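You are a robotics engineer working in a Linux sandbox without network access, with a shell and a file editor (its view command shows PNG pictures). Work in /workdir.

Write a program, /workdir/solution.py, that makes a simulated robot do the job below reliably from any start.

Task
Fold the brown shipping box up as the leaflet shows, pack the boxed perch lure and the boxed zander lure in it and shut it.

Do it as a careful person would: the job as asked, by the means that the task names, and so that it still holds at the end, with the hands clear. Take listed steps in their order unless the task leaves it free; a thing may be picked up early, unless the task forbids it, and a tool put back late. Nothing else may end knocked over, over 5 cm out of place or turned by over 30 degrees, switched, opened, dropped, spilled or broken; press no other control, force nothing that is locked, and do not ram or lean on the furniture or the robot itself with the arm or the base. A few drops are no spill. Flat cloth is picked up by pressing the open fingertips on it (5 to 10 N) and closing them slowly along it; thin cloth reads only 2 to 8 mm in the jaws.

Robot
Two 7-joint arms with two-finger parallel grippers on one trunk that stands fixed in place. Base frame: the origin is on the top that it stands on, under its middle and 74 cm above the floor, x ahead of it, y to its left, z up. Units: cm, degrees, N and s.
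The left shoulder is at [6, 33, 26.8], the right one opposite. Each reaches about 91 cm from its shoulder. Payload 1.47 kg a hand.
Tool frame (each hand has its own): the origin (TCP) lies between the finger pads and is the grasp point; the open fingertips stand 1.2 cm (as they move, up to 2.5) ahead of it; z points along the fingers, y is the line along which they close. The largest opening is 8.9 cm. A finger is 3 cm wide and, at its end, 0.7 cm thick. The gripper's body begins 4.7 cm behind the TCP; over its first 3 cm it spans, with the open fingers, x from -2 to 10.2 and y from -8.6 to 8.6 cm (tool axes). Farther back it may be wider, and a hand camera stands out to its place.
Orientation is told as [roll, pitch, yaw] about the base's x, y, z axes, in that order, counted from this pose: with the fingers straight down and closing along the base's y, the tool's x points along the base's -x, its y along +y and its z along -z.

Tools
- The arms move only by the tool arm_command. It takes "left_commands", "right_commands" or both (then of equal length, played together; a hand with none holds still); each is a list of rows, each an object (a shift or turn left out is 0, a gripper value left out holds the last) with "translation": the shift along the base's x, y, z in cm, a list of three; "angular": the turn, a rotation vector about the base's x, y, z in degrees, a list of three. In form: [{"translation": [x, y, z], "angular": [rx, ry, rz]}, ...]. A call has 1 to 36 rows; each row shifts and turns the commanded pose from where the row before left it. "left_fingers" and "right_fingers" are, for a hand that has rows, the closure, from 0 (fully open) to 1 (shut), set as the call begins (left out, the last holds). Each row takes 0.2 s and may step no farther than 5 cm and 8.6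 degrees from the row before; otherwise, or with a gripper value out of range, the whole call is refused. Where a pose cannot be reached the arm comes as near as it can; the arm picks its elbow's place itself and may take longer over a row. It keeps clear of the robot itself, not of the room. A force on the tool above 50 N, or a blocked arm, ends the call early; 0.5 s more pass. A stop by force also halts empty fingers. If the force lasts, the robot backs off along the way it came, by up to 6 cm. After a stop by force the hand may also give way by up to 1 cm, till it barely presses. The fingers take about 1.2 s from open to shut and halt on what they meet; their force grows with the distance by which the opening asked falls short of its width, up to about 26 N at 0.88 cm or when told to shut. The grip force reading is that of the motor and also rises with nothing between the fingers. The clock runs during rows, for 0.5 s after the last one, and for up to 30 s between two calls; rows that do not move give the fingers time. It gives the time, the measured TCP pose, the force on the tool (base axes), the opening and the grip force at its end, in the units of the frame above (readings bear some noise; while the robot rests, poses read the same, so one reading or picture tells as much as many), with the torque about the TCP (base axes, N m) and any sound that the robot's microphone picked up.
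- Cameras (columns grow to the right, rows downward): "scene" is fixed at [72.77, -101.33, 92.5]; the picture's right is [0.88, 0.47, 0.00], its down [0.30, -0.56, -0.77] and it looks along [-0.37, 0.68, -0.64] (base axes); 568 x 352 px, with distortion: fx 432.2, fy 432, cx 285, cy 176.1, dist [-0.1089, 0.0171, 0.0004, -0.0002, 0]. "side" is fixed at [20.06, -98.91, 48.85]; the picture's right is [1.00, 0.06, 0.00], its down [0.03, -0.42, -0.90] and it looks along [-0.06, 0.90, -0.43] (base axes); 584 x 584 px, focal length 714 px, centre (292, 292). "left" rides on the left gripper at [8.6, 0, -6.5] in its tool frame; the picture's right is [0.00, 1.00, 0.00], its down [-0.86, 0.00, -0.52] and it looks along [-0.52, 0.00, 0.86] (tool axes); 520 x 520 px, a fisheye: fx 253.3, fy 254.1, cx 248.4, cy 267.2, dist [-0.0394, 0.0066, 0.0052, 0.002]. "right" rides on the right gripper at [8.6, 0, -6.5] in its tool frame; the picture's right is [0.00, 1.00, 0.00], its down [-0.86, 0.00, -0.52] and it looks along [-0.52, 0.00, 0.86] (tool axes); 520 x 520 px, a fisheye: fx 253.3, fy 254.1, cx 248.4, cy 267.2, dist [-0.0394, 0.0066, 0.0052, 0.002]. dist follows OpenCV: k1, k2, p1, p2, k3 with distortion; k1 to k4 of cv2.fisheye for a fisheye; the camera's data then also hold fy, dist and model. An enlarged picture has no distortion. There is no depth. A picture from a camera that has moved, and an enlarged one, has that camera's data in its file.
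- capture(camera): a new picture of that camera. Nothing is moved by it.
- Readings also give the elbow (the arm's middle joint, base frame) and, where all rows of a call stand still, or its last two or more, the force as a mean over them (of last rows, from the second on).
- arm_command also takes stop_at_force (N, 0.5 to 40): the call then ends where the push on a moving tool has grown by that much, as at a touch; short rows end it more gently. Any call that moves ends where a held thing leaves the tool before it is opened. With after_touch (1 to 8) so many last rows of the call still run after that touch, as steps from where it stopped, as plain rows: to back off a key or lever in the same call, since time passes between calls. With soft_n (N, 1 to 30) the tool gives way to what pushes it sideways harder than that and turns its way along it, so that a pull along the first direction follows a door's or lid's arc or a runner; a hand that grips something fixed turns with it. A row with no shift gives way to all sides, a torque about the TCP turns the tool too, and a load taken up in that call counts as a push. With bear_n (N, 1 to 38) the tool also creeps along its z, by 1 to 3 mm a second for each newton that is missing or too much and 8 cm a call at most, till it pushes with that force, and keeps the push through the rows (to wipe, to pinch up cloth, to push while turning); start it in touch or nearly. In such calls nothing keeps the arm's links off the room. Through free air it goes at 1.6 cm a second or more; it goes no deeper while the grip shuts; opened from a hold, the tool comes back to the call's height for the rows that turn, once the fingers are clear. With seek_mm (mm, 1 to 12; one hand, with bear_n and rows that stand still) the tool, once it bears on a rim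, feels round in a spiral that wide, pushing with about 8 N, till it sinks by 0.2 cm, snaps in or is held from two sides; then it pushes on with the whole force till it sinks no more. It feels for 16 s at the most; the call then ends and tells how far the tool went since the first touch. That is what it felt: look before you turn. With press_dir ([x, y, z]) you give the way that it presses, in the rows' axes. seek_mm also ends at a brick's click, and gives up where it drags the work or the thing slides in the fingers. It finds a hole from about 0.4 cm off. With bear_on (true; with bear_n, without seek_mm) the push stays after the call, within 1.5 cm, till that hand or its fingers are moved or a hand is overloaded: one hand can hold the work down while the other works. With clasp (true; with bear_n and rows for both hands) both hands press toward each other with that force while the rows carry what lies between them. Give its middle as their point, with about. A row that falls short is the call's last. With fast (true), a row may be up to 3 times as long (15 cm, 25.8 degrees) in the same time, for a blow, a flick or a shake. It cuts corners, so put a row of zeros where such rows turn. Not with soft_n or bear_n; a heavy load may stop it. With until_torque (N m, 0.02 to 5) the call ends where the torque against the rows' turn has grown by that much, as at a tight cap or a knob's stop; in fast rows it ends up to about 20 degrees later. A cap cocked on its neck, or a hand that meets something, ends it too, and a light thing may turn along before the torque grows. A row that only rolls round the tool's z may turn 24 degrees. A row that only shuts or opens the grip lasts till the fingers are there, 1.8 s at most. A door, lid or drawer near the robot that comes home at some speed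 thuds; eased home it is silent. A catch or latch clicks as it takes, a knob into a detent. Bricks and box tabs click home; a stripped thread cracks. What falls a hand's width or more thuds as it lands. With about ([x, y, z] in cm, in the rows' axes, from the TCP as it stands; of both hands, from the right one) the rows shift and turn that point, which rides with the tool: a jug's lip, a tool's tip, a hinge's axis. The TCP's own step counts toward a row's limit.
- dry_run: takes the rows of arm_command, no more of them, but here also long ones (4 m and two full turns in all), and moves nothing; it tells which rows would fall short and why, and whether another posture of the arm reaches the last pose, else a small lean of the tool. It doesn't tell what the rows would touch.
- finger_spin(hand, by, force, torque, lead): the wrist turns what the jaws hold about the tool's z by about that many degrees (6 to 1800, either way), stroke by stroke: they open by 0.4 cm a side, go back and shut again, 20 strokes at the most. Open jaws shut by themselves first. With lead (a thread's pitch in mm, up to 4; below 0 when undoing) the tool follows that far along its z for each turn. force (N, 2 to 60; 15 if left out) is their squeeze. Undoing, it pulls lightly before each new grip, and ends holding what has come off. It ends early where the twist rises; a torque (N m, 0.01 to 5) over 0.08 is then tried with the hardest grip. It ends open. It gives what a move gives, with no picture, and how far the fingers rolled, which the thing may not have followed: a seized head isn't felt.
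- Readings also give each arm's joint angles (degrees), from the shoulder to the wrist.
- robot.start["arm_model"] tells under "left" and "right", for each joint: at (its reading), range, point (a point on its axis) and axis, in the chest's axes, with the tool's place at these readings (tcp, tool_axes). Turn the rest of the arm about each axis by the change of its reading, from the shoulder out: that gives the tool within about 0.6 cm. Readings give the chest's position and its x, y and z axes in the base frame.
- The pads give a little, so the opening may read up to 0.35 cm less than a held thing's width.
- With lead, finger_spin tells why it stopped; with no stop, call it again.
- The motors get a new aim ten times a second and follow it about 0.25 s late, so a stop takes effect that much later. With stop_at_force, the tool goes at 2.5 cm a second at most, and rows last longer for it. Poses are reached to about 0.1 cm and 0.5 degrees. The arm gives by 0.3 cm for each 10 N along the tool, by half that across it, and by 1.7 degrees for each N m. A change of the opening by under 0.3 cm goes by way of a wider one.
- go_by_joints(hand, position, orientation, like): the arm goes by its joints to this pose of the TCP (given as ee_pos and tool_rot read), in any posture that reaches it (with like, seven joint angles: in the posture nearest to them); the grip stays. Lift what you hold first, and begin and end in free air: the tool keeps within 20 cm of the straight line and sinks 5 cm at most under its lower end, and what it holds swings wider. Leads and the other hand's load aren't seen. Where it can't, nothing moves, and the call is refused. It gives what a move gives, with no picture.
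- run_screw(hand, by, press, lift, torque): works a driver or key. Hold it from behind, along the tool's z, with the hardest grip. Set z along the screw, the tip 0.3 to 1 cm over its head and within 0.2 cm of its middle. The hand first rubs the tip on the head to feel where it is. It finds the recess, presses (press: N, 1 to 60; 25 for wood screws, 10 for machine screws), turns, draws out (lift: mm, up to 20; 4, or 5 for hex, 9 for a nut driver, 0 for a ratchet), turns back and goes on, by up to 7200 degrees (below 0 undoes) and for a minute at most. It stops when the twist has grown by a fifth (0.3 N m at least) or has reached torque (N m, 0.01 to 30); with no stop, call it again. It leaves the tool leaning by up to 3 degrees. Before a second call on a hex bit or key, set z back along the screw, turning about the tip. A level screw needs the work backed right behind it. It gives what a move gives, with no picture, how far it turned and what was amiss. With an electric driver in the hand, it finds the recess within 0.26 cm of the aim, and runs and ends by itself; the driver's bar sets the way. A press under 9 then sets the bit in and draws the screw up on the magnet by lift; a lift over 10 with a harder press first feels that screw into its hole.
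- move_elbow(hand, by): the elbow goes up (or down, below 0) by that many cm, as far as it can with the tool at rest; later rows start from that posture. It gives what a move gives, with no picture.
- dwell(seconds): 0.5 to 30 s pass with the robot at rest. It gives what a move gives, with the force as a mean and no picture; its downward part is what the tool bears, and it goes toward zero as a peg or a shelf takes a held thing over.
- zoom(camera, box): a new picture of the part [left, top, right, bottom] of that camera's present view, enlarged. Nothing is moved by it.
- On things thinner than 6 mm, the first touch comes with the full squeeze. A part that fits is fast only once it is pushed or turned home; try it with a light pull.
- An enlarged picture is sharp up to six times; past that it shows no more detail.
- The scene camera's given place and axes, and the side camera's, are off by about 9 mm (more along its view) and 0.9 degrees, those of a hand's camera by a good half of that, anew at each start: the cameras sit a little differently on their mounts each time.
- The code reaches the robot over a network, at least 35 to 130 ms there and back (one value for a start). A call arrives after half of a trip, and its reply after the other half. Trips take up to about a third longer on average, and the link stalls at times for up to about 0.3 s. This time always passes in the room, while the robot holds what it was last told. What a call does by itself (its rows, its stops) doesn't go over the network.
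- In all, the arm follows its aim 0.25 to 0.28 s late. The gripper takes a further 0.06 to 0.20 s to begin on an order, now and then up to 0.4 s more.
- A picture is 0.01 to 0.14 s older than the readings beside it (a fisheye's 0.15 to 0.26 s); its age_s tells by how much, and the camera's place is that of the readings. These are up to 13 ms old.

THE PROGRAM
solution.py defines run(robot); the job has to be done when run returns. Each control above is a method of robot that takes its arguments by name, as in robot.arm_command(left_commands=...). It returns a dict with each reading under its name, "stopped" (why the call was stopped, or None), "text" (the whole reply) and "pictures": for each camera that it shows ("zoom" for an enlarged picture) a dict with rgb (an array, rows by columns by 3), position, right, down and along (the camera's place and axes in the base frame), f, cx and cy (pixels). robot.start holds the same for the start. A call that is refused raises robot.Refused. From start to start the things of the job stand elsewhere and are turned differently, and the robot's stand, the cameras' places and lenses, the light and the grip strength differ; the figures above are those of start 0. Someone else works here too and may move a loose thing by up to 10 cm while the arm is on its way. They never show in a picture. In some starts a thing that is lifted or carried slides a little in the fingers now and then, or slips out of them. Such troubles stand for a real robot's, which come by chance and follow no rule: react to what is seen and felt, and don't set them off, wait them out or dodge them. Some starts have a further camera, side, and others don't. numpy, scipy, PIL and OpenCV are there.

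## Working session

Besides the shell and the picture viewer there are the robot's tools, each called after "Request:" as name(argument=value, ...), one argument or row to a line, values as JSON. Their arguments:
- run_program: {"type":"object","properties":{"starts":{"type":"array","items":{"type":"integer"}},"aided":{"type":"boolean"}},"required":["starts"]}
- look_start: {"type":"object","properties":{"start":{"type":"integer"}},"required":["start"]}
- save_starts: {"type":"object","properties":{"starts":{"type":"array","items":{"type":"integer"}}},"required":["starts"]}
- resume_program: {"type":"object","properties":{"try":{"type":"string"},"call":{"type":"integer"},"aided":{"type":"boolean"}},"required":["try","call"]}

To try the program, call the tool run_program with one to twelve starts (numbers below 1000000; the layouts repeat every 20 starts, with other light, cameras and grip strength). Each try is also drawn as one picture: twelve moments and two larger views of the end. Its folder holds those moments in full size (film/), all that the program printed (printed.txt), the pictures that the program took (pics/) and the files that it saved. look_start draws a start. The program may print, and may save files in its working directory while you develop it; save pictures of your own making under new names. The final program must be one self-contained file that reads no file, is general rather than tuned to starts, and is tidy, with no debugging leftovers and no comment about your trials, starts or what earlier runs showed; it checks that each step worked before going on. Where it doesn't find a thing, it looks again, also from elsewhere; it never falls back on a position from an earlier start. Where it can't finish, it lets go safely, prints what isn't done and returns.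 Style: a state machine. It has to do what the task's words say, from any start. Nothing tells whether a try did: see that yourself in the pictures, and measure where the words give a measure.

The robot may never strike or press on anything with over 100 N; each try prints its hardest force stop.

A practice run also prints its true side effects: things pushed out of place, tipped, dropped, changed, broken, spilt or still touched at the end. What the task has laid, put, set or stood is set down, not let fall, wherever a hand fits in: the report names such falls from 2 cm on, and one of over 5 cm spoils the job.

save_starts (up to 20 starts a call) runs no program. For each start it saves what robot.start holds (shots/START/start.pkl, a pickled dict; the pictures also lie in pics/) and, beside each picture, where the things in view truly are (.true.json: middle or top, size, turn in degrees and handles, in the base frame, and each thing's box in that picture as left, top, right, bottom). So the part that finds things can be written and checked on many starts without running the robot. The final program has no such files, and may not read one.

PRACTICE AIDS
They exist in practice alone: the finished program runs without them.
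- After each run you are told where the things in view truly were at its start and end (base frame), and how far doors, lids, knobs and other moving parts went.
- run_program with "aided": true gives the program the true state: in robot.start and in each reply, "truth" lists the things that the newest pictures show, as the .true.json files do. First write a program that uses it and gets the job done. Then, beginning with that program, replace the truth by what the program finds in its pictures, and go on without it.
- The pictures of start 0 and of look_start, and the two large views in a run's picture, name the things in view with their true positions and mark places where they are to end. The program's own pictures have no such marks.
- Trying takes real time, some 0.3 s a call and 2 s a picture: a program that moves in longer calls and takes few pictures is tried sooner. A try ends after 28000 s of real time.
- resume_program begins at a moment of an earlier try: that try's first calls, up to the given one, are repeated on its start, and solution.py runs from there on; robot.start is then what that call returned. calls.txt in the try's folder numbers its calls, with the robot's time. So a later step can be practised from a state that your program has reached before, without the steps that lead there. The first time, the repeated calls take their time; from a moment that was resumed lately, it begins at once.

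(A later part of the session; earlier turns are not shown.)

```bash
cd /workdir; ls; ls dev dev/src; wc -l dev/src/*.py
```

```text
__pycache__
dev
pics
runs
shots
solution.py
start0
tmp
dev:
build.sh
dry.py
e1.py
e10.py
e11.py
e12.py
e13.py
e14.py
e15.py
e16.py
e17.py
e18.py
e19.py
e2.py
e20.py
e21.py
e22.py
e23.py
e24.py
e25.py
e26.py
e3.py
e4.py
e5.py
e6.py
e7.py
e8.py
e9.py
ed.py
f1.py
f2.py
f3.py
f4.py
f5.py
f6.py
fake.py
g1.py
g2.py
g3.py
hook.py
ik.py
k1.py
kin.py
lay.py
lg.sh
lib.py
looks.py
mk.sh
mkonly.sh
mkroom.py
offline.py
p1.py
p10.py
p11.py
p12.py
p13.py
p14.py
p15.py
p2.py
p3.py
p4.py
p5.py
p6.py
p7.py
p8.py
p9.py
q1.py
q2.py
r1.py
r2.py
r3.py
r4.py
rebuild.py
s1.py
sim.py
src
survey.py
t1.py
t2.py
t3.py
t_.py
v1.py
v10.py
v11.py
v2.py
v3.py
v4.py
v5.py
v6.py
v7.py
v8.py
v9.py
vis0.py
w1.py
w2.py
w3.py
w4.py
w5.py
w6.py
w7.py
w8.py
w9.py
x1.py
x2.py
x3.py
x4.py
x5.py
xh.py

dev/src:
a_geometry.py
b_arm.py
c_room.py
d_things.py
e_sight.py
f_survey.py
g_recipes.py
h_planner.py
i_job.py
   146 dev/src/a_geometry.py
   250 dev/src/b_arm.py
    98 dev/src/c_room.py
   116 dev/src/d_things.py
   319 dev/src/e_sight.py
    55 dev/src/f_survey.py
   355 dev/src/g_recipes.py
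   322 dev/src/h_planner.py
   400 dev/src/i_job.py
  2061 total
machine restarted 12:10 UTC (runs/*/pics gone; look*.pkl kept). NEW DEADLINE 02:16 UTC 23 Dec
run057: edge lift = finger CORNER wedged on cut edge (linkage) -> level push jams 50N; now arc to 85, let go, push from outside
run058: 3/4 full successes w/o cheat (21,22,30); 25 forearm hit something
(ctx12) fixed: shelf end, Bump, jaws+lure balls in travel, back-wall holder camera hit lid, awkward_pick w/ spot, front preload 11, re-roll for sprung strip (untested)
```

```bash
cd /workdir/dev/src; cat g*.py
```

```text
# ---------------------------------------------------------------- how each step is done
# A recipe tells a crew its poses in the axes of the thing worked on. It is rehearsed first and then played.

WORKER, HELPER = 'worker', 'helper'
WALL = 6.1
GRIP_DEPTH = 1.4
DRAG_SHARE = 0.7

# Grips on a lure's case: (cm off its middle, slant along it). Only the first lets the fingers pass between the back ears.
GRIPS = [(0, 0), (0, -18), (-4.5, 0), (-4.5, -18), (0, 15), (4.5, 0), (-4.5, -30)]


def backed(pose, distance=12):
    return pose @ shift(-distance * Z)


def beside(hinge, out, tilt=0):
    """Poses of an upright finger with a corner of its tip `r` out from a hinge and `z` above the table."""
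    return lambda r, z, lean=0, corner=-1: finger(hinge + r * out + z * Z, out, lean, corner, tilt)


def on_panel(angle, reach):
    """Where the underside of a folded panel is, `reach` from its hinge: (out, up)."""
    c, s = cos_sin(angle)
    return reach * c + 0.15 * s, 0.15 + reach * s - 0.15 * c


def holding(x, y, camera, lean=np.zeros(3)):
    """A finger that holds the card down at (x, y); `lean` is a level vector as long as the hand's angle from upright."""
    point = vec(x, y, 0.3)
    return turn(np.cross(Z, unit(lean)), length(lean), point) @ finger(point, camera)


def lift_by_edge(crew, at, out, width, start, end, preload, tighten):
    """Presses a fingertip against a panel's edge and takes it up along its arc, from `start` to `end` degrees."""
    r, rise = width * vec(*cos_sin(max(start, 0)))
    crew.lower(WORKER, at(r + 0.8, 0.6))
    crew.work(at(r + 0.8, -0.9), step=0.1, stop_at_force=2)
    level = -0.9 + crew.shortfall()[2] + max(rise - 1.5, 0)
    r -= 0.2
    for _ in range(5):
        crew.work(at(r, level - 0.03), step=0.2, rest=2)
        missing = preload - crew.push(out)
        if missing < 1.5:
            break
        r -= np.clip(missing / 25, 0.1, 0.5)
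    radius, first = math.hypot(r, rise), math.atan2(rise, r)
    angles = np.degrees(first + np.r_[0.21:2.6:0.21, 2.85:radius:0.33] / radius)
    arc = [on_panel(angle, radius - np.interp(angle, (0, 56, 85), (0, tighten, 0))) for angle in [*angles[angles < end - 1], end]]
    crew.work(*[at(r, level - rise + z) for r, z in arc])


def crease(crew, panel, hinge, out, width, top, force, holder, tilt):
    """Raises a panel and bends it on to `top` degrees; the card springs back by some two fifths of that."""
    at, start, reach = beside(hinge, out, tilt), crew.angle(panel), 0.7 * width
    crew.begin(at(width + 1.5, 10), backed(holder))
    crew.hold(holder, force)
    if start < 38:
        # The fingertip ends wedged on the cut edge, and has to let go before it can push the panel's face.
        lift_by_edge(crew, at, out, width, start, 85, preload=12, tighten=0.3)
        crew.work(at(1, width + 1.3), at(width + 0.6, width + 1.3), step=0.8)
    crew.lower(WORKER, at(width + 0.6, 0.45 * width))
    arc = [at(*on_panel(angle, reach), 8 * (angle - 90) / (top - 90)) for angle in np.linspace(90, top, 8)]
    crew.work(at(0.6 * width, 0.45 * width), at(0.25 * width, reach), *arc, step=0.6)
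    crew.wait(4)
    crew.work(*arc[-2::-1], at(1, reach), at(2.5, 5), at(2.5, 9), at(-1, 13), step=1.5)
    crew.let_up(holder)


def fold_ear(crew, u, v, holder, spin):
    """Sweeps an ear inward, then sets its side upright again."""
    def side(r, z):
        return beside(9.4 * u * X, u * X)(r, z) @ turn(Z, spin)

    def at(x, y, z=0.7):
        return finger(vec(u * x, v * (y + 0.63), z), u * X, tilt=-22 * u * v) @ turn(Z, spin)

    def behind(angle):
        along, inward = on_panel(angle, 4.3)
        return at(9.55 - inward - PAD, 6.3 + along)

    crew.begin(at(16.5, 9.5, 9), backed(holder))
    crew.hold(holder, 22)
    crew.lower(WORKER, at(16.5, 9.5))
    crew.work(at(12, 10.2), at(10, 10.4), at(8.2, 9.9), at(6.8, 8.6), *map(behind, np.linspace(90, 154, 7)), step=1)
    crew.wait(4)
    crew.work(*map(behind, np.linspace(140, 80, 5)), at(4.5, 8.5, 9), side(2.5, 10), side(2.5, 4), step=1.4)
    crew.work(side(-0.3, 4), step=1, rest=6)
    crew.work(side(2, 4), side(3, 12), step=1.5)
    crew.let_up(holder)


def roll_front(crew, u, holder):
    """Raises the front wall and rolls the inner wall over the ears, till its tabs wedge on the floor."""
    at = beside(vec(u, -6.65, 0), -Y)

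    def rolling(angle):
        reach, lean = (np.interp(angle, (0, 45, 90, 120, 150), values) for values in ((4, 3.2, 4.2, 5, 5.75), (0, 0, 30, 27, 13)))
        c, s = cos_sin(angle)
        gap = 0.15 + PAD * abs(cos_sin(lean + angle - 90)[1])
        return at(-0.7 - reach * s + gap * c, 6.25 + reach * c + gap * s, lean, corner=0)

    crew.begin(at(14.3, 10), backed(holder))
    crew.hold(holder, 34)
    if crew.angle('inner wall') < 25:
        lift_by_edge(crew, at, -Y, 12.8, crew.angle('front wall'), 55, preload=11, tighten=0.25)
        crew.work(at(6.3, 9.8), at(4.5, 9.5), at(3, 10), at(0.1, 10), step=0.6, rest=2)
        crew.work(*map(rolling, np.linspace(0, 150, 21)), step=0.5, angle=4, rest=2)
    else:
        # A strip that has sprung out again is curled: the finger stands it up and stays on it while it climbs over the top.
        crew.lower(WORKER, at(8, 2))
        crew.work(at(4.5, 2), at(0.2, 4.8), at(0.1, 6.3), at(-0.5, 6.5), at(-0.7, 6.5, 0, 1), at(-1.8, 5.7, 10, 1), at(-3.2, 4.2, 20, 1),
                  *map(rolling, (135, 150)), step=0.3, angle=4, rest=2)
    crew.work(at(-3.1, 0.65, 8, 1), step=0.3, angle=3)
    # The tabs rub on the floor, and the box yields to the push as far as the holding hand does.
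    crew.work(at(-2.5, 0.7, 6, 1), at(-1.8, 1.1, 2, 1), at(-0.5, 1.4, 0, 1), at(0.2, 1.5, 0, 1), step=0.12, rest=2)
    for more in (0.3, 0.6, 0.9):
        r = -crew.yielded()[1]
        crew.work(at(r + more, 1.6, 0, 1), step=0.1, rest=2)
        crew.work(at(r - 2.1, 1.55, 0, 1), step=0.15, rest=3)
        if not crew.resisted(Y, 1.3):
            break
    crew.work(at(r - 3, 2.5, 6, 1), at(r - 3, 7.5, 6, 1), at(0, 9.5, corner=0), step=1)
    crew.let_up(holder)


def fold_front(crew, u, way, holder):
    """Rolls the front wall in, squeezes its inner wall upright between the jaws and presses the tabs into their slots."""
    def at(x, z):
        return finger(vec(x, -6.3, z), way * X)

    if crew.angle('inner wall') < 80:
        roll_front(crew, u, holder)
    else:
        crew.begin(at(u, 9.5))
    for x in (u, 0, -u):
        crew.work(at(x, 9.5), opening=6.5)
        crew.lower(WORKER, at(x, 1))
        crew.pinch(at(x, 1), 0.6, 1.3)
        crew.work(at(x, 1), opening=3, rest=2)
        crew.work(at(x, 8))
        crew.work(at(x, 7), opening=0, rest=3)
        crew.work(at(x, 5.8), step=0.15, rest=3)
        crew.work(at(x, 9.5))
        if crew.clicked():
            break
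    crew.work(at(x, 13))


def raise_back(crew, u, holder):
    """Takes the lid by a wing and swings it up with the back wall; the wing pivots a little between the pads."""
    start = max(crew.angle('back wall'), 0)

    def at(angle, back=0):
        pinch = apply(turn(X, angle, vec(0, 6.65, 0.15)), vec((8.97 * u, 18.9, 3.3)))[0]
        return backed(finger(pinch, -Y, 0.75 * angle - 20), back - 1.8)

    crew.begin(at(start, 11), backed(holder), opening=2.6)
    crew.hold(holder, 22)
    crew.lower(WORKER, at(start))
    crew.pinch(at(start), 0.1, 0.8)
    crew.work(*map(at, np.linspace(start, 88, 22)))
    crew.wait(4)
    crew.work(*map(at, np.linspace(88, 52, 8)))
    crew.work(at(52), opening=2.6, rest=3)
    crew.work(at(52, 12))
    crew.let_up(holder)


def shut_lid(crew, tilt):
    """One hand backs the front wall while the other brings the lid over; the first then tucks the flap in and presses."""
    def front(y, z, lean):
        return finger(vec(0, y, z), -Y, lean, corner=-1, tilt=-0.4 * tilt, opening=3)

    def under(wall, lid, lean, reach=3.8):
        y, z = WALL * vec(*cos_sin(wall)) + on_panel(wall + lid, reach)
        return finger(vec(0, 6.65 + y, z), Y, lean, corner=-1, tilt=tilt)

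    def over(lid):
        return under(90, lid, max(28 - 0.4 * lid, 0))

    def on_flap(lid, flap, reach, gap=0):
        y, z = 12.25 * vec(*cos_sin(90 + lid)) + on_panel(90 + lid + flap, reach)
        return front(6.65 + y - gap, WALL + z, 5)

    low, flap = min(crew.angle('back wall'), 45) - 11, crew.angle('flap')
    crew.begin(shift(vec(0, 3, 10)) @ under(low, 0, 42, 14), front(-8.5, 12, 25), opening=0, helper_opening=3)
    crew.lower(HELPER, front(-8, 4.8, 25))
    crew.move({HELPER: [front(-6.85, 4.8, 25)]}, step=0.5)
    crew.work(under(low, 0, 42, 14), under(low + 2, 0, 42, 10.5), step=1.5)
    crew.work(under(45, 0, 42, 10.5), under(55, 0, 42, 9.5), under(65, 0, 42, 7), under(75, 1, 38, 4.5),
              under(83, 2, 33), under(90, 3, 28), step=0.8, rest=2)
    crew.work(*map(over, np.linspace(6, 60, 17)), step=0.3, rest=8)
    crew.move({HELPER: [front(-10, 5.5, 22), front(-10, 11, 12), on_flap(60, flap - 15, 4.2, 1), on_flap(60, flap, 4.2)]},
              step=1.5, angle=5, rest=2)
    tuck = [(60, 88, 4.1), (60, 98, 3.9), (60, 110, 3.7), (63, 110, 3.5), (66, 109, 3.3), (70, 106, 3), (73, 103, 2.7)]
    crew.move({WORKER: [over(lid) for lid, _, _ in tuck] + [over(77)], HELPER: [on_flap(*each) for each in tuck]}, step=0.2, rest=2)
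    crew.move({HELPER: [front(-6.6, 7.6, 8), front(-6.6, 12.5, 8), front(-4.4, 12.5, 8)]}, step=1)
    crew.move({HELPER: [front(-4.4, 9, 8)]}, step=0.4, rest=2)
    crew.work(shift(vec(0, 2, 6)) @ over(77), shift(vec(0, 4, 10)) @ over(77), step=1)
    crew.move({HELPER: [front(-4.4, 6.3, 8)]}, step=0.2)
    crew.wait(4)
    crew.move({HELPER: [front(-4.4, 7.3, 8)]}, step=0.2)
    crew.move({HELPER: [front(-6, 16, 8)]}, step=1.5)


def case_grip(way, grip):
    """The pose of a hand that grips across a case, with the camera one `way` along it."""
    offset, slant = grip
    return finger(vec(way * offset, 0, CASE[2] - GRIP_DEPTH + abs(slant) / 55), way * X, slant, opening=CASE[1])


def pick_case(crew, way, grip):
    pose = case_grip(way, grip)
    crew.begin(shift(9 * Z) @ pose, opening=6.8)
    crew.lower(WORKER, pose)
    crew.pinch(pose, CASE[1] - 0.6, CASE[1] + 0.6)
    crew.work(shift(6 * Z) @ pose, step=1)


def put_case(crew, way, edge=CASE[1] / 2, lean=0, grip=GRIPS[0], slid=0):
    """Sets a case down on its back edge, the hand leaning clear of the front wall or of the case before it."""
    def at(y, z, lean=lean):
        return shift(vec(-slid, y, z)) @ turn(X, -lean) @ shift(-CASE[1] / 2 * Y) @ case_grip(way, grip)

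    ahead = 0.4 * (edge > 3)
    crew.begin(at(edge - ahead, 9, 0))
    crew.work(at(edge - ahead, 7.5), angle=4)
    crew.lower(WORKER, at(edge - ahead, 4))
    crew.work(at(edge - ahead, 1.4), at(edge, 0.9), at(edge, -0.5), step=0.15, stop_at_force=2)
    down = shift(crew.shortfall()) @ at(edge, -0.5)
    crew.work(down, opening=CASE[1] + 0.8, rest=4)
    crew.work(backed(down, 3), step=0.5)
    crew.work(backed(down, 8), at(edge, 14, 0))


def either_way(recipe, **details):
    return [partial(recipe, way=way, **details) for way in (1, -1)]


def slide_box(crew, grip, way):
    """Takes the box by a raised wall and slides it over the table through the poses of `way`."""
    crew.begin(backed(grip, 9), opening=3.6)
    crew.lower(WORKER, grip)
    crew.pinch(grip, 0.1, 1.3)
    crew.work(*way @ grip, step=1.6, angle=6, rest=2)
    crew.work(way[-1] @ grip, opening=3.6, rest=3)
    crew.work(way[-1] @ backed(grip, 11))


def drag_blank(crew, press, offset):
    """Draws the flat blank along under a fingertip, which gains on it as it goes."""
    end = shift(offset / DRAG_SHARE) @ press
    crew.begin(backed(press))
    crew.lower(WORKER, backed(press, 0.9))
    crew.land(WORKER, press, 8)
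    crew.stands_on(end)
    crew.work(end, step=0.6, bear_n=8)
    crew.work(backed(end, 16))


def stand_by(crew, pose, helper=None):
    crew.begin(*[pose, helper][:1 + (helper is not None)], opening=WIDEST, helper_opening=WIDEST)


@dataclass
class Step:
    """A step, the recipes that can do it and the angles that it should leave.

    It is done when the angles are within `limits` and its `sound` was heard; `states` are the angles that a try may leave.
    """
    name: str
    recipes: list
    leaves: dict = field(default_factory=dict)
    limits: dict = field(default_factory=dict)
    states: list = ()
    sound: str = ''
    lure: str = None
    hands: tuple = tuple(SIDE)


def swept(panel, low=0, step=5):
    return [{panel: angle} for angle in range(low, 111, step)]


def sideways_creases(u, y, **details):
    """Ways to crease a panel at the box's side, with the hands leaning apart or alike to suit where the arms come from."""
    ways = [(holding(-5 * u, y, -u * X, -10 * u * X), 0)]
    for v in (1, -1):
        ways += [(holding(-2.5 * u, y, -v * Y, 14 * v * Y), 15 * u * v), (holding(-4.2 * u, y, -v * Y, -14 * v * Y), 15 * u * v),
                 (holding(-4.2 * u, y, -v * Y, 14 * v * Y), 0)]
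    return [partial(crease, out=u * X, holder=holder, tilt=tilt, **details) for holder, tilt in ways]


def side_step(side, u):
    panel = f'{side} side'
    recipes = sideways_creases(u, 0, panel=panel, hinge=9.4 * u * X, width=WALL, top=158, force=22)
    return Step(f'raise the {panel}', recipes, {panel: 88, **{f'{side} {end} ear': -24 for end in ALONG}}, {panel: (78, 110)}, swept(panel))


def ear_step(side, end):
    panel, u, v = f'{side} {end} ear', ACROSS[side], ALONG[end]
    ways = [(holding(-5 * u, 0, -u * X, -10 * u * X), 0), (holding(-5.3 * u, -1.3 * v, -u * X, vec(-2 * u, 12 * v, 0)), 0),
            (holding(-3 * u, -10.5 * v, v * Y), 180), (holding(3 * u, -10.5 * v, -v * Y, -14 * v * Y), 180)]
    recipes = [partial(fold_ear, u=u, v=v, holder=holder, spin=spin) for holder, spin in ways]
    return Step(f'fold the {panel} in', recipes, {panel: 87}, {panel: (75, 110)}, swept(panel, -30))


def front_step():
    recipes = [partial(fold_front, u=u, way=way, holder=holder) for u in (1, -1) for way in (1, -1)
               for holder in (holding(-1.5 * u, 3.2, Y, vec(-8 * u, 12, 0)), holding(-u, 4, -u * X, 20 * Y))]
    leaves = {'front wall': 90, 'wall top': 82, 'inner wall': 98}
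    states = [{'front wall': wall, 'wall top': curl, 'inner wall': curl} for wall in range(0, 78, 7) for curl in range(0, 61, 12)]
    return Step('fold the front wall', recipes, leaves, {'front wall': (80, 100), 'inner wall': (80, 120)}, [leaves, *states], 'click')


def wing_step(side, u):
    panel = f'{side} wing'
    recipes = sideways_creases(u, 20, panel=panel, hinge=vec(8.97 * u, 20.85, 0), width=5.28, top=162, force=26)
    return Step(f'crease the {panel}', recipes, {panel: 92}, {panel: (80, 115)}, swept(panel))


def flap_step():
    recipes = [partial(crease, panel='flap', hinge=vec(-2 * u, 25.05, 0), out=Y, width=5.25, top=138, force=30, holder=holder, tilt=0)
               for u in (1, -1) for holder in (holding(0.5 * u, 16.5, u * X, -18 * Y), holding(0, 16.5, -Y, -22 * Y))]
    return Step('crease the flap', recipes, {'flap': 77}, {'flap': (60, 115)}, swept('flap'))


def back_step():
    recipes = [partial(raise_back, u=u, holder=holder) for u in (1, -1)
               for holder in (holding(-3 * u, -2, -Y, vec(-6 * u, -6, 0)), holding(-3 * u, -2.3, Y, -12 * Y))]
    return Step('raise the back wall', recipes, {'back wall': 39}, {'back wall': (28, 110)}, swept('back wall', step=3))


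def pack_step(lure, edge, lean):
    return Step(f'pack the {lure} lure', either_way(put_case, edge=edge, lean=lean), lure=lure)


def shut_step():
    leaves = {'back wall': 89, 'lid': 91, 'flap': 88}
    states = [{'back wall': wall, 'lid': lid, 'flap': 80} for wall in range(34, 95, 5) for lid in range(0, 85, 6)]
    return Step('shut the lid', [partial(shut_lid, tilt=tilt) for tilt in (0, 20, -20)], leaves,
                {'lid': (84, 100), 'back wall': (80, 98)}, [leaves, *states])


def stages():
    """The job's stages in their order; the steps within a stage may come in any order."""
    return [[side_step(side, u) for side, u in ACROSS.items()],
            [ear_step(side, end) for side in ACROSS for end in ALONG],
            [front_step()],
            [*(wing_step(side, u) for side, u in ACROSS.items()), flap_step()],
            [back_step()],
            [pack_step('perch', 0.2, 20)],
            [pack_step('zander', 5.5, 15)],
            [shut_step()]]
```

```bash
cd /workdir/dev/src; cat i_job.py
```

```text
# ---------------------------------------------------------------- the job

class Crew(Rehearsal):
    """Plays a recipe with the robot's hands."""

    def __init__(self, job, plan, thing):
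        super().__init__(thing)
        self.job, self.hands = job, job.hands
        self.hand = dict(zip((WORKER, HELPER), plan.hands))
        self.asked = self.held_at = None

    def begin(self, *poses, **openings):
        self.move({role: [pose] for role, pose in zip(self.hand, poses)}, step=1.5)

    def move(self, ways, opening=None, **options):
        self.asked = next(iter(ways.values()))[-1]
        return self.hands.move({self.hand[role]: self.thing.pose @ np.array(way) for role, way in ways.items()},
                               opening={self.hand[role]: width for role, width in (opening or {}).items()}, **options)

    def hold(self, pose, force):
        super().hold(pose, force)
        self.job.confirm(self.thing, self.hand[WORKER])
        self.held_at = position(self.hands.pose(self.hand[HELPER]))

    def land(self, role, pose, force):
        self.move({role: [backed(pose, -0.6)]}, step=0.15, stop_at_force=2)
        self.bear(role, force, rest=7, bear_on=True)
        if self.hands.force(self.hand[role])[2] < force / 2:
            raise Setback('the finger found nothing to bear on')

    def bear(self, role, force, **options):
        hand = self.hand[role]
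        self.hands.move({hand: [self.hands.aim[hand]]}, bear_n=force, press_dir=[0, 0, -1], **options)

    def pinch(self, pose, thinnest, thickest):
        super().pinch(pose, thinnest, thickest)
        if not thinnest < self.hands.opening(self.hand[WORKER]) < thickest:
            raise Setback('the jaws did not close on what they should')

    def let_up(self, pose):
        self.bear(HELPER, 5, rest=4)
        super().let_up(pose)

    def wait(self, seconds):
        self.hands.wait(seconds)

    def push(self, direction):
        return self.hands.force(self.hand[WORKER]) @ self.thing.pose[:3, :3] @ direction

    def resisted(self, direction, force):
        return self.push(direction) > force

    def clicked(self):
        return 'click' in self.hands.heard

    def yielded(self):
        """How far the holding hand has given way."""
        return (position(self.hands.pose(self.hand[HELPER])) - self.held_at) @ self.thing.pose[:3, :3]

    def shortfall(self):
        return position(np.linalg.inv(self.thing.pose) @ self.hands.aim[self.hand[WORKER]]) - position(self.asked)


TABLE = Thing('table', BOARD, np.zeros(3))
SURVEY = [((33, 19, 29), (1, 0, 0), 0), ((30, 15, 29), (-0.9, -0.44, 0), -28)]


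class Job:
    """The state machine: each state is a method that returns the next one."""

    def __init__(self, robot):
        self.hands = Hands(robot)
        self.room = Room(self.hands)
        self.eyes = Eyes(self.hands)
        self.planner = Planner(self.hands, self.room)
        self.stages, self.step, self.plan = stages(), None, None
        self.box, self.board, self.arrived = None, None, False
        self.lures, self.packed = {}, set()
        self.seen, self.carrier, self.grip, self.spot, self.postures = False, None, None, None, {}
        self.tries, self.looks = Counter(), 0

    def run(self):
        state = self.survey
        while state:
            try:
                self.room.enter(self.box)
                state = state()
            except Setback as setback:
                print(f'Setback: {setback}.')
                self.planner.shunned += [(hand, self.postures[hand]) for hand in setback.hands]
                self.room.walls -= 2 * isinstance(setback, Bump)
                state = self.recover
            except Stuck as reason:
                print(f'Cannot go on: {reason}.')
                state = self.finish

    def count(self, what, limit):
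        self.tries[what] += 1
        if self.tries[what] > limit:
            raise Stuck(f'too many tries to {what}')

    def is_done(self, step):
        if step.lure:
            return step.lure in self.packed
        return step.sound in self.hands.heard and all(low <= self.box.angles.get(panel, 0) <= high
                                                      for panel, (low, high) in step.limits.items())

    def left_to_do(self):
        stages = [[step for step in stage if not (self.box and self.is_done(step))] for stage in self.stages]
        return [stage for stage in stages if stage]

    # ------------------------------------------------------------ states

    def survey(self):
        """Looks the table over with both hands and finds the blank, the board, the leaflet and the table's edge."""
        self.count('survey the table', 3)
        pictures = []
        for point, out, lean in SURVEY:
            left, right = (finger(vec(*point) * (1, side, 1), unit(vec(*out) * (1, side, 1)), lean) for side in (1, -1))
            self.approach(self.planner.cast([partial(stand_by, pose=left, helper=right)], TABLE, ['left']))
            pictures += self.eyes.look()
        box = self.eyes.calibrate(pictures)
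        board = box and self.eyes.best(self.eyes.search(Thing('box', BOARD), pictures, ~box.footprint(1)), pictures, 0)
        if not board:
            raise Setback('the blank and the board were not both found')
        self.box, self.board = box, board
        for name in ('perch', 'zander'):
            guess = Thing(name, CARD, board.place, BOARD_TOP)
            self.lures[name] = self.eyes.find(guess, pictures) or guess
        chart(self.room, self.eyes, pictures, self.box, self.board)
        self.planner.lay_grid(self.box.place[2])
        return self.choose

    def choose(self):
        """Picks the next step that can be done with the box where it is."""
        stages = self.left_to_do()
        if not stages:
            return self.finish
        self.step = stages[0][0]
        if self.carrier:
            self.plan = self.carrying(self.step.recipes, self.box) if self.grip == GRIPS[0] else None
            return self.put if self.plan else self.set_aside
        if self.step.lure and not self.seen:
            return self.find_lure
        if self.step.lure and self.planner.straight_pick(self.step, self.lures[self.step.lure], self.box):
            return self.pick
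        for needed in (0.4 if self.arrived else ROOMY, 0):
            options = [(self.planner.plan(step, self.box, needed), step) for step in stages[0]]
            self.plan, self.step = max(options, key=lambda option: option[0].score if option[0] else -np.inf)
            if self.plan:
                self.arrived = False
                return self.pick if self.step.lure else self.fold
            relocation = self.planner.relocation(stages, self.box, ROOMY * bool(needed))
            if relocation:
                return partial(self.relocate, *relocation)
        raise Stuck('there is no place for the box where the arms can do the next step')

    def relocate(self, plan, place, last):
        self.count('move the box', 30)
        self.step = None
        plan.recipe(self.prepare(plan, self.box))
        self.box.place, self.arrived = place, last
        return self.examine

    def fold(self):
        self.count(self.step.name, 7)
        self.plan.recipe(self.prepare(self.plan, self.box))
        self.box.angles.update(self.step.leaves)
        return self.examine

    def examine(self):
        """Finds the box again and measures the panels of the step just tried."""
        pictures = self.eyes.look()
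        box, states = self.eyes.find(self.box, pictures), self.step and self.step.states
        if box is None and states:
            box = self.eyes.find(self.eyes.measure(self.box, pictures, states)[0], pictures)
        if box is None:
            return self.look_again
        self.box = box
        if states:
            self.box, lead = self.eyes.measure(box, pictures, states)
            if self.looks < 2 and lead < (3 if self.is_done(self.step) else 8):
                self.box = box
                return self.look_again
            self.report(self.step)
        self.step, self.looks = None, 0
        return self.choose

    def look_again(self):
        self.looks += 1
        if self.looks > 8:
            raise Stuck('the box is nowhere to be seen')
        self.view(self.box)
        return self.examine

    def find_lure(self):
        """Looks where the lure was last, from one side after another, and then round the box and the board."""
        name = self.step.lure
        self.count(f'find the {name} lure', 20)
        self.view((self.lures[name], self.lures[name], self.box, self.board)[self.looks % 4])
        self.looks += 1
        return self.check_lure

    def check_lure(self):
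        """Tells whether the lure lies in the box and, if it does not, how it can be picked up."""
        pictures, last = self.eyes.look(), replace(self.lures[self.step.lure], behind=self.box)
        guesses = [last, *(last.changed(thing.place) for thing in (self.box, self.board) if self.looks > 2)]
        lure = next(filter(None, (self.eyes.find(guess, pictures) for guess in guesses)), None)
        if lure is None:
            return self.find_lure
        lure.level = BOARD_TOP if BOARD.covers(0, apply(np.linalg.inv(self.board.pose), position(lure.pose)[None]))[0] else 0.35
        self.lures[lure.name], self.looks = lure, 0
        inside = (np.abs(apply(np.linalg.inv(self.box.pose) @ lure.pose, CARD.outlines[0])[:, :2]) < (9.6, 7)).all()
        self.room.low = signed_distance(self.board.footprint() | lure.footprint(1) & ~inside)
        if inside:
            self.packed.add(lure.name)
            self.report(self.step)
            return self.choose
        picks = {hand: self.planner.cast(either_way(pick_case, grip=GRIPS[0]), lure, [hand], ROOMY) for hand in SIDE}
        self.step.hands, self.seen = [hand for hand in SIDE if picks[hand]] or SIDE, True
        return self.choose

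    def pick(self):
        """Picks the lure up, if need be with a grip that serves only to bring it into better reach."""
        self.count(self.step.name, 10)
        lure = self.lures[self.step.lure]
        plan, self.spot = self.planner.straight_pick(self.step, lure, self.box), None
        if plan is None:
            plan, self.spot = self.planner.awkward_pick(self.step, lure, self.box)
        if plan is None:
            self.planner.failed += [(self.step.name, self.box.place, 9)] * 2
            return self.choose
        crew = self.prepare(plan, lure)
        self.carrier, self.grip = plan.hands[0], plan.recipe.keywords['grip']
        plan.recipe(crew)
        return self.choose

    def put(self):
        """Looks how far the lure has slid in the fingers, and sets it down in the box."""
        crew = self.prepare(self.plan, self.box)
        held = self.held()
        seen = self.eyes.fit(held, self.eyes.look(self.carrier), reaches=(2.5, 1.5, 0.7, 0.4))
        slid = (position(seen.pose) - position(held.pose)) @ self.box.pose[:3, 0]
        if abs(slid) > 2.8:
            return self.set_aside
        self.plan.recipe(crew, slid=np.clip(slid, -1.2, 1.2))
        self.let_go()
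        return self.check_lure

    def set_aside(self, anywhere=False):
        """Sets the lure down on the table, at a spot from where it can go straight into the box."""
        lure = self.lures[self.step.lure]
        for spot in filter(None, [self.spot, *self.planner.free_spots(lure, self.box)[:150:2], lure]):
            plan = self.carrying(either_way(put_case, grip=self.grip), spot)
            if plan and (anywhere or spot is lure or self.planner.straight_pick(self.step, spot, self.box)):
                self.approach(plan)
                plan.recipe(Crew(self, plan, spot))
                self.let_go()
                return self.check_lure
        raise Stuck(f'there is no place to set the {lure.name} lure down')

    def recover(self):
        """Lifts the hands, notes whether a lure is still held and looks at the box anew."""
        self.count('recover', 30)
        self.hands.wait(0.5)
        if self.carrier and abs(self.hands.opening(self.carrier) - CASE[1]) > 0.4:
            self.let_go()
        self.seen = False
        self.withdraw()
        return self.examine if self.box else self.survey

    def finish(self):
        try:
            if self.carrier:
                self.step = self.left_to_do()[0][0]
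                self.set_aside(anywhere=True)
            self.withdraw()
        except (Setback, Stuck) as setback:
            print(f'The hands could not be cleared: {setback}.')
        left = [step.name for stage in self.left_to_do() for step in stage]
        print(f'Not done: {"; ".join(left)}.' if left else 'The box is folded, packed and shut.')

    # ------------------------------------------------------------ what the states share

    def report(self, step):
        print(f'{"Done" if self.is_done(step) else "Not done yet"}: {step.name}.')
        if self.is_done(step):
            self.planner.shunned.clear()
        else:
            self.planner.failed.append((step.name, self.box.place, 4))

    def carrying(self, recipes, thing):
        return self.planner.cast(recipes, thing, [self.carrier], loaded={self.carrier: [self.hands.joints(self.carrier)]})

    def held(self):
        """The lure where it would be if it sat in the fingers as gripped."""
        pose = self.hands.pose(self.carrier) @ np.linalg.inv(case_grip(1, self.grip))
        yaw = math.degrees(math.atan2(pose[1, 0], pose[0, 0]))
        return Thing(self.left_to_do()[0][0].lure, CARD, vec(*pose[:2, 3], yaw), pose[2, 3])

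    def let_go(self):
        """Notes that the lure has left the hand, under which it is to be looked for."""
        lure = self.held()
        self.lures[lure.name] = replace(lure, level=0.35)
        self.carrier, self.seen = None, False

    def withdraw(self):
        for hand in SIDE:
            pose = self.hands.aim[hand] = self.hands.pose(hand)
            if hand != self.carrier and 0.15 < self.hands.opening(hand) < CASE[1] + 0.4:
                self.hands.open({hand: self.hands.opening(hand) + 2})
            for _ in range(8 * (pose[2, 3] < 16)):
                with suppress(OutOfReach):
                    self.hands.move({hand: [shift((17 - pose[2, 3]) * Z) @ pose]}, step=1.2)
                    break

    def view(self, thing):
        """Brings a hand's camera over a thing, each time from another side."""
        self.tries['views'] += 1
        workers = [hand for hand in SIDE if hand != self.carrier]
        for offsets, turned in itertools.product(((2, -5), (9, -13)), (0, 45, -45, 90)):
            outs = [turn(Z, 70 * self.tries['views'] + turned + side)[:3, 0] for side in (0, 180)]
            recipes = [partial(stand_by, pose=finger(offset * out + 20 * Z, out)) for offset in offsets for out in outs]
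            plan = self.planner.cast(recipes, thing, workers, 0.5)
            if plan:
                return self.approach(plan)
        raise Setback('no hand can be brought to look there')

    def confirm(self, thing, *cameras):
        """Takes a last look before a thing is touched."""
        pictures = self.eyes.look(*cameras)
        found = self.eyes.find(thing, pictures)
        if found is None and cameras and self.eyes.quality(thing, pictures)[1] < 25:
            return
        if found is None:
            raise Setback(f'the {thing.name} is not to be seen')
        change = wrap(found.place - thing.place)
        distance = length(change * (1, 1, 0.3))
        thing.place = thing.place + change * (0.6 if distance < 0.6 else 1)
        if distance > 2:
            raise Setback(f'the {thing.name} has moved')

    def prepare(self, plan, thing):
        """Brings the hands to where a plan begins, checks that it can be played and gives the crew to play it."""
        self.approach(plan)
        self.hands.check_reach(dict(zip(plan.hands, plan.ways)))
        self.confirm(thing)
        return Crew(self, plan, thing)

    def approach(self, plan):
        """Takes both hands to where a plan begins, one after the other, parking them first if they are in each other's way."""
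        if plan is None:
            raise Setback('the arms cannot reach there')
        self.postures = dict(zip(plan.hands, plan.joints))
        widths = {hand: width for hand, width in zip(plan.hands, plan.openings) if hand != self.carrier}
        balked = [hand for hand, _ in self.planner.shunned[-1:]]
        goals = sorted(zip(plan.hands, plan.joints, plan.poses), key=lambda goal: goal[0] in balked)
        parks = [(hand, joints, None) for hand in SIDE if hand != self.carrier for joints in self.planner.parking(hand)[::2]]
        detours = [[]] + [[park] for park in parks] + [[a, b] for a, b in itertools.permutations(parks, 2) if a[0] != b[0]]
        for detour, order in itertools.product(detours, (goals, goals[::-1])):
            at, legs = {hand: self.hands.joints(hand) for hand in SIDE}, []
            for n, (hand, joints, pose) in enumerate(detour + order):
                clearance = partial(self.clearance, hand, at[OTHER[hand]])
                if np.abs(joints - at[hand]).max() < 1.5:
                    continue
                if n <= len(detour) and mutual_room(arm_balls(hand, joints), arm_balls(OTHER[hand], at[OTHER[hand]]), False) < 0:
                    break
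                waypoints = hand == self.carrier and route(at[hand], joints, partial(clearance, gently=True)) or route(at[hand], joints, clearance)
                if waypoints is None:
                    break
                legs.append((hand, waypoints, pose))
                at[hand] = joints
            else:
                self.hands.open({hand: min(width, self.hands.opening(hand)) for hand, width in widths.items()})
                for leg in legs:
                    travel(self.hands, *leg)
                return self.hands.open(widths)
        raise Setback('no free way was found for the arms')

    def clearance(self, hand, other_joints, joints, gently=False):
        """How clear an arm on its way is of the room, the table, the other arm and the box.

        A lure that is carried `gently` stays low, level and over the table.
        """
        room, balls = self.planner.arm_room(hand, joints)
        tool = tool_pose(hand, joints)
        small = jaw_balls(tool, self.hands.opening(hand))
        if hand == self.carrier:
            small = np.concatenate([small, apply(tool @ np.linalg.inv(case_grip(1, self.grip)), block((-6, -2, 2, 6), (-1, 1), [1]))], -2)
        low = np.concatenate([balls[..., WRIST_AND_HAND, :], small], -2)
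        gaps = np.minimum(low[..., 2] - 3.5, self.room.to_box(low) - 2) - np.r_[RADIUS[WRIST_AND_HAND], [2] * small.shape[-2]]
        rooms = [room, gaps.min(-1), self.room.distance(small).min(-1) - 2,
                 mutual_room(balls, arm_balls(OTHER[hand], other_joints), False)]
        if gently:
            rooms += [20 - tool[..., 2, 3], 20 * (-0.93 - tool[..., 2, 2] - self.grip[1] / 250), -3 - on_map(self.room.off_table, position(tool))]
        return np.stack(rooms, -1)


def run(robot):
    Job(robot).run()
```

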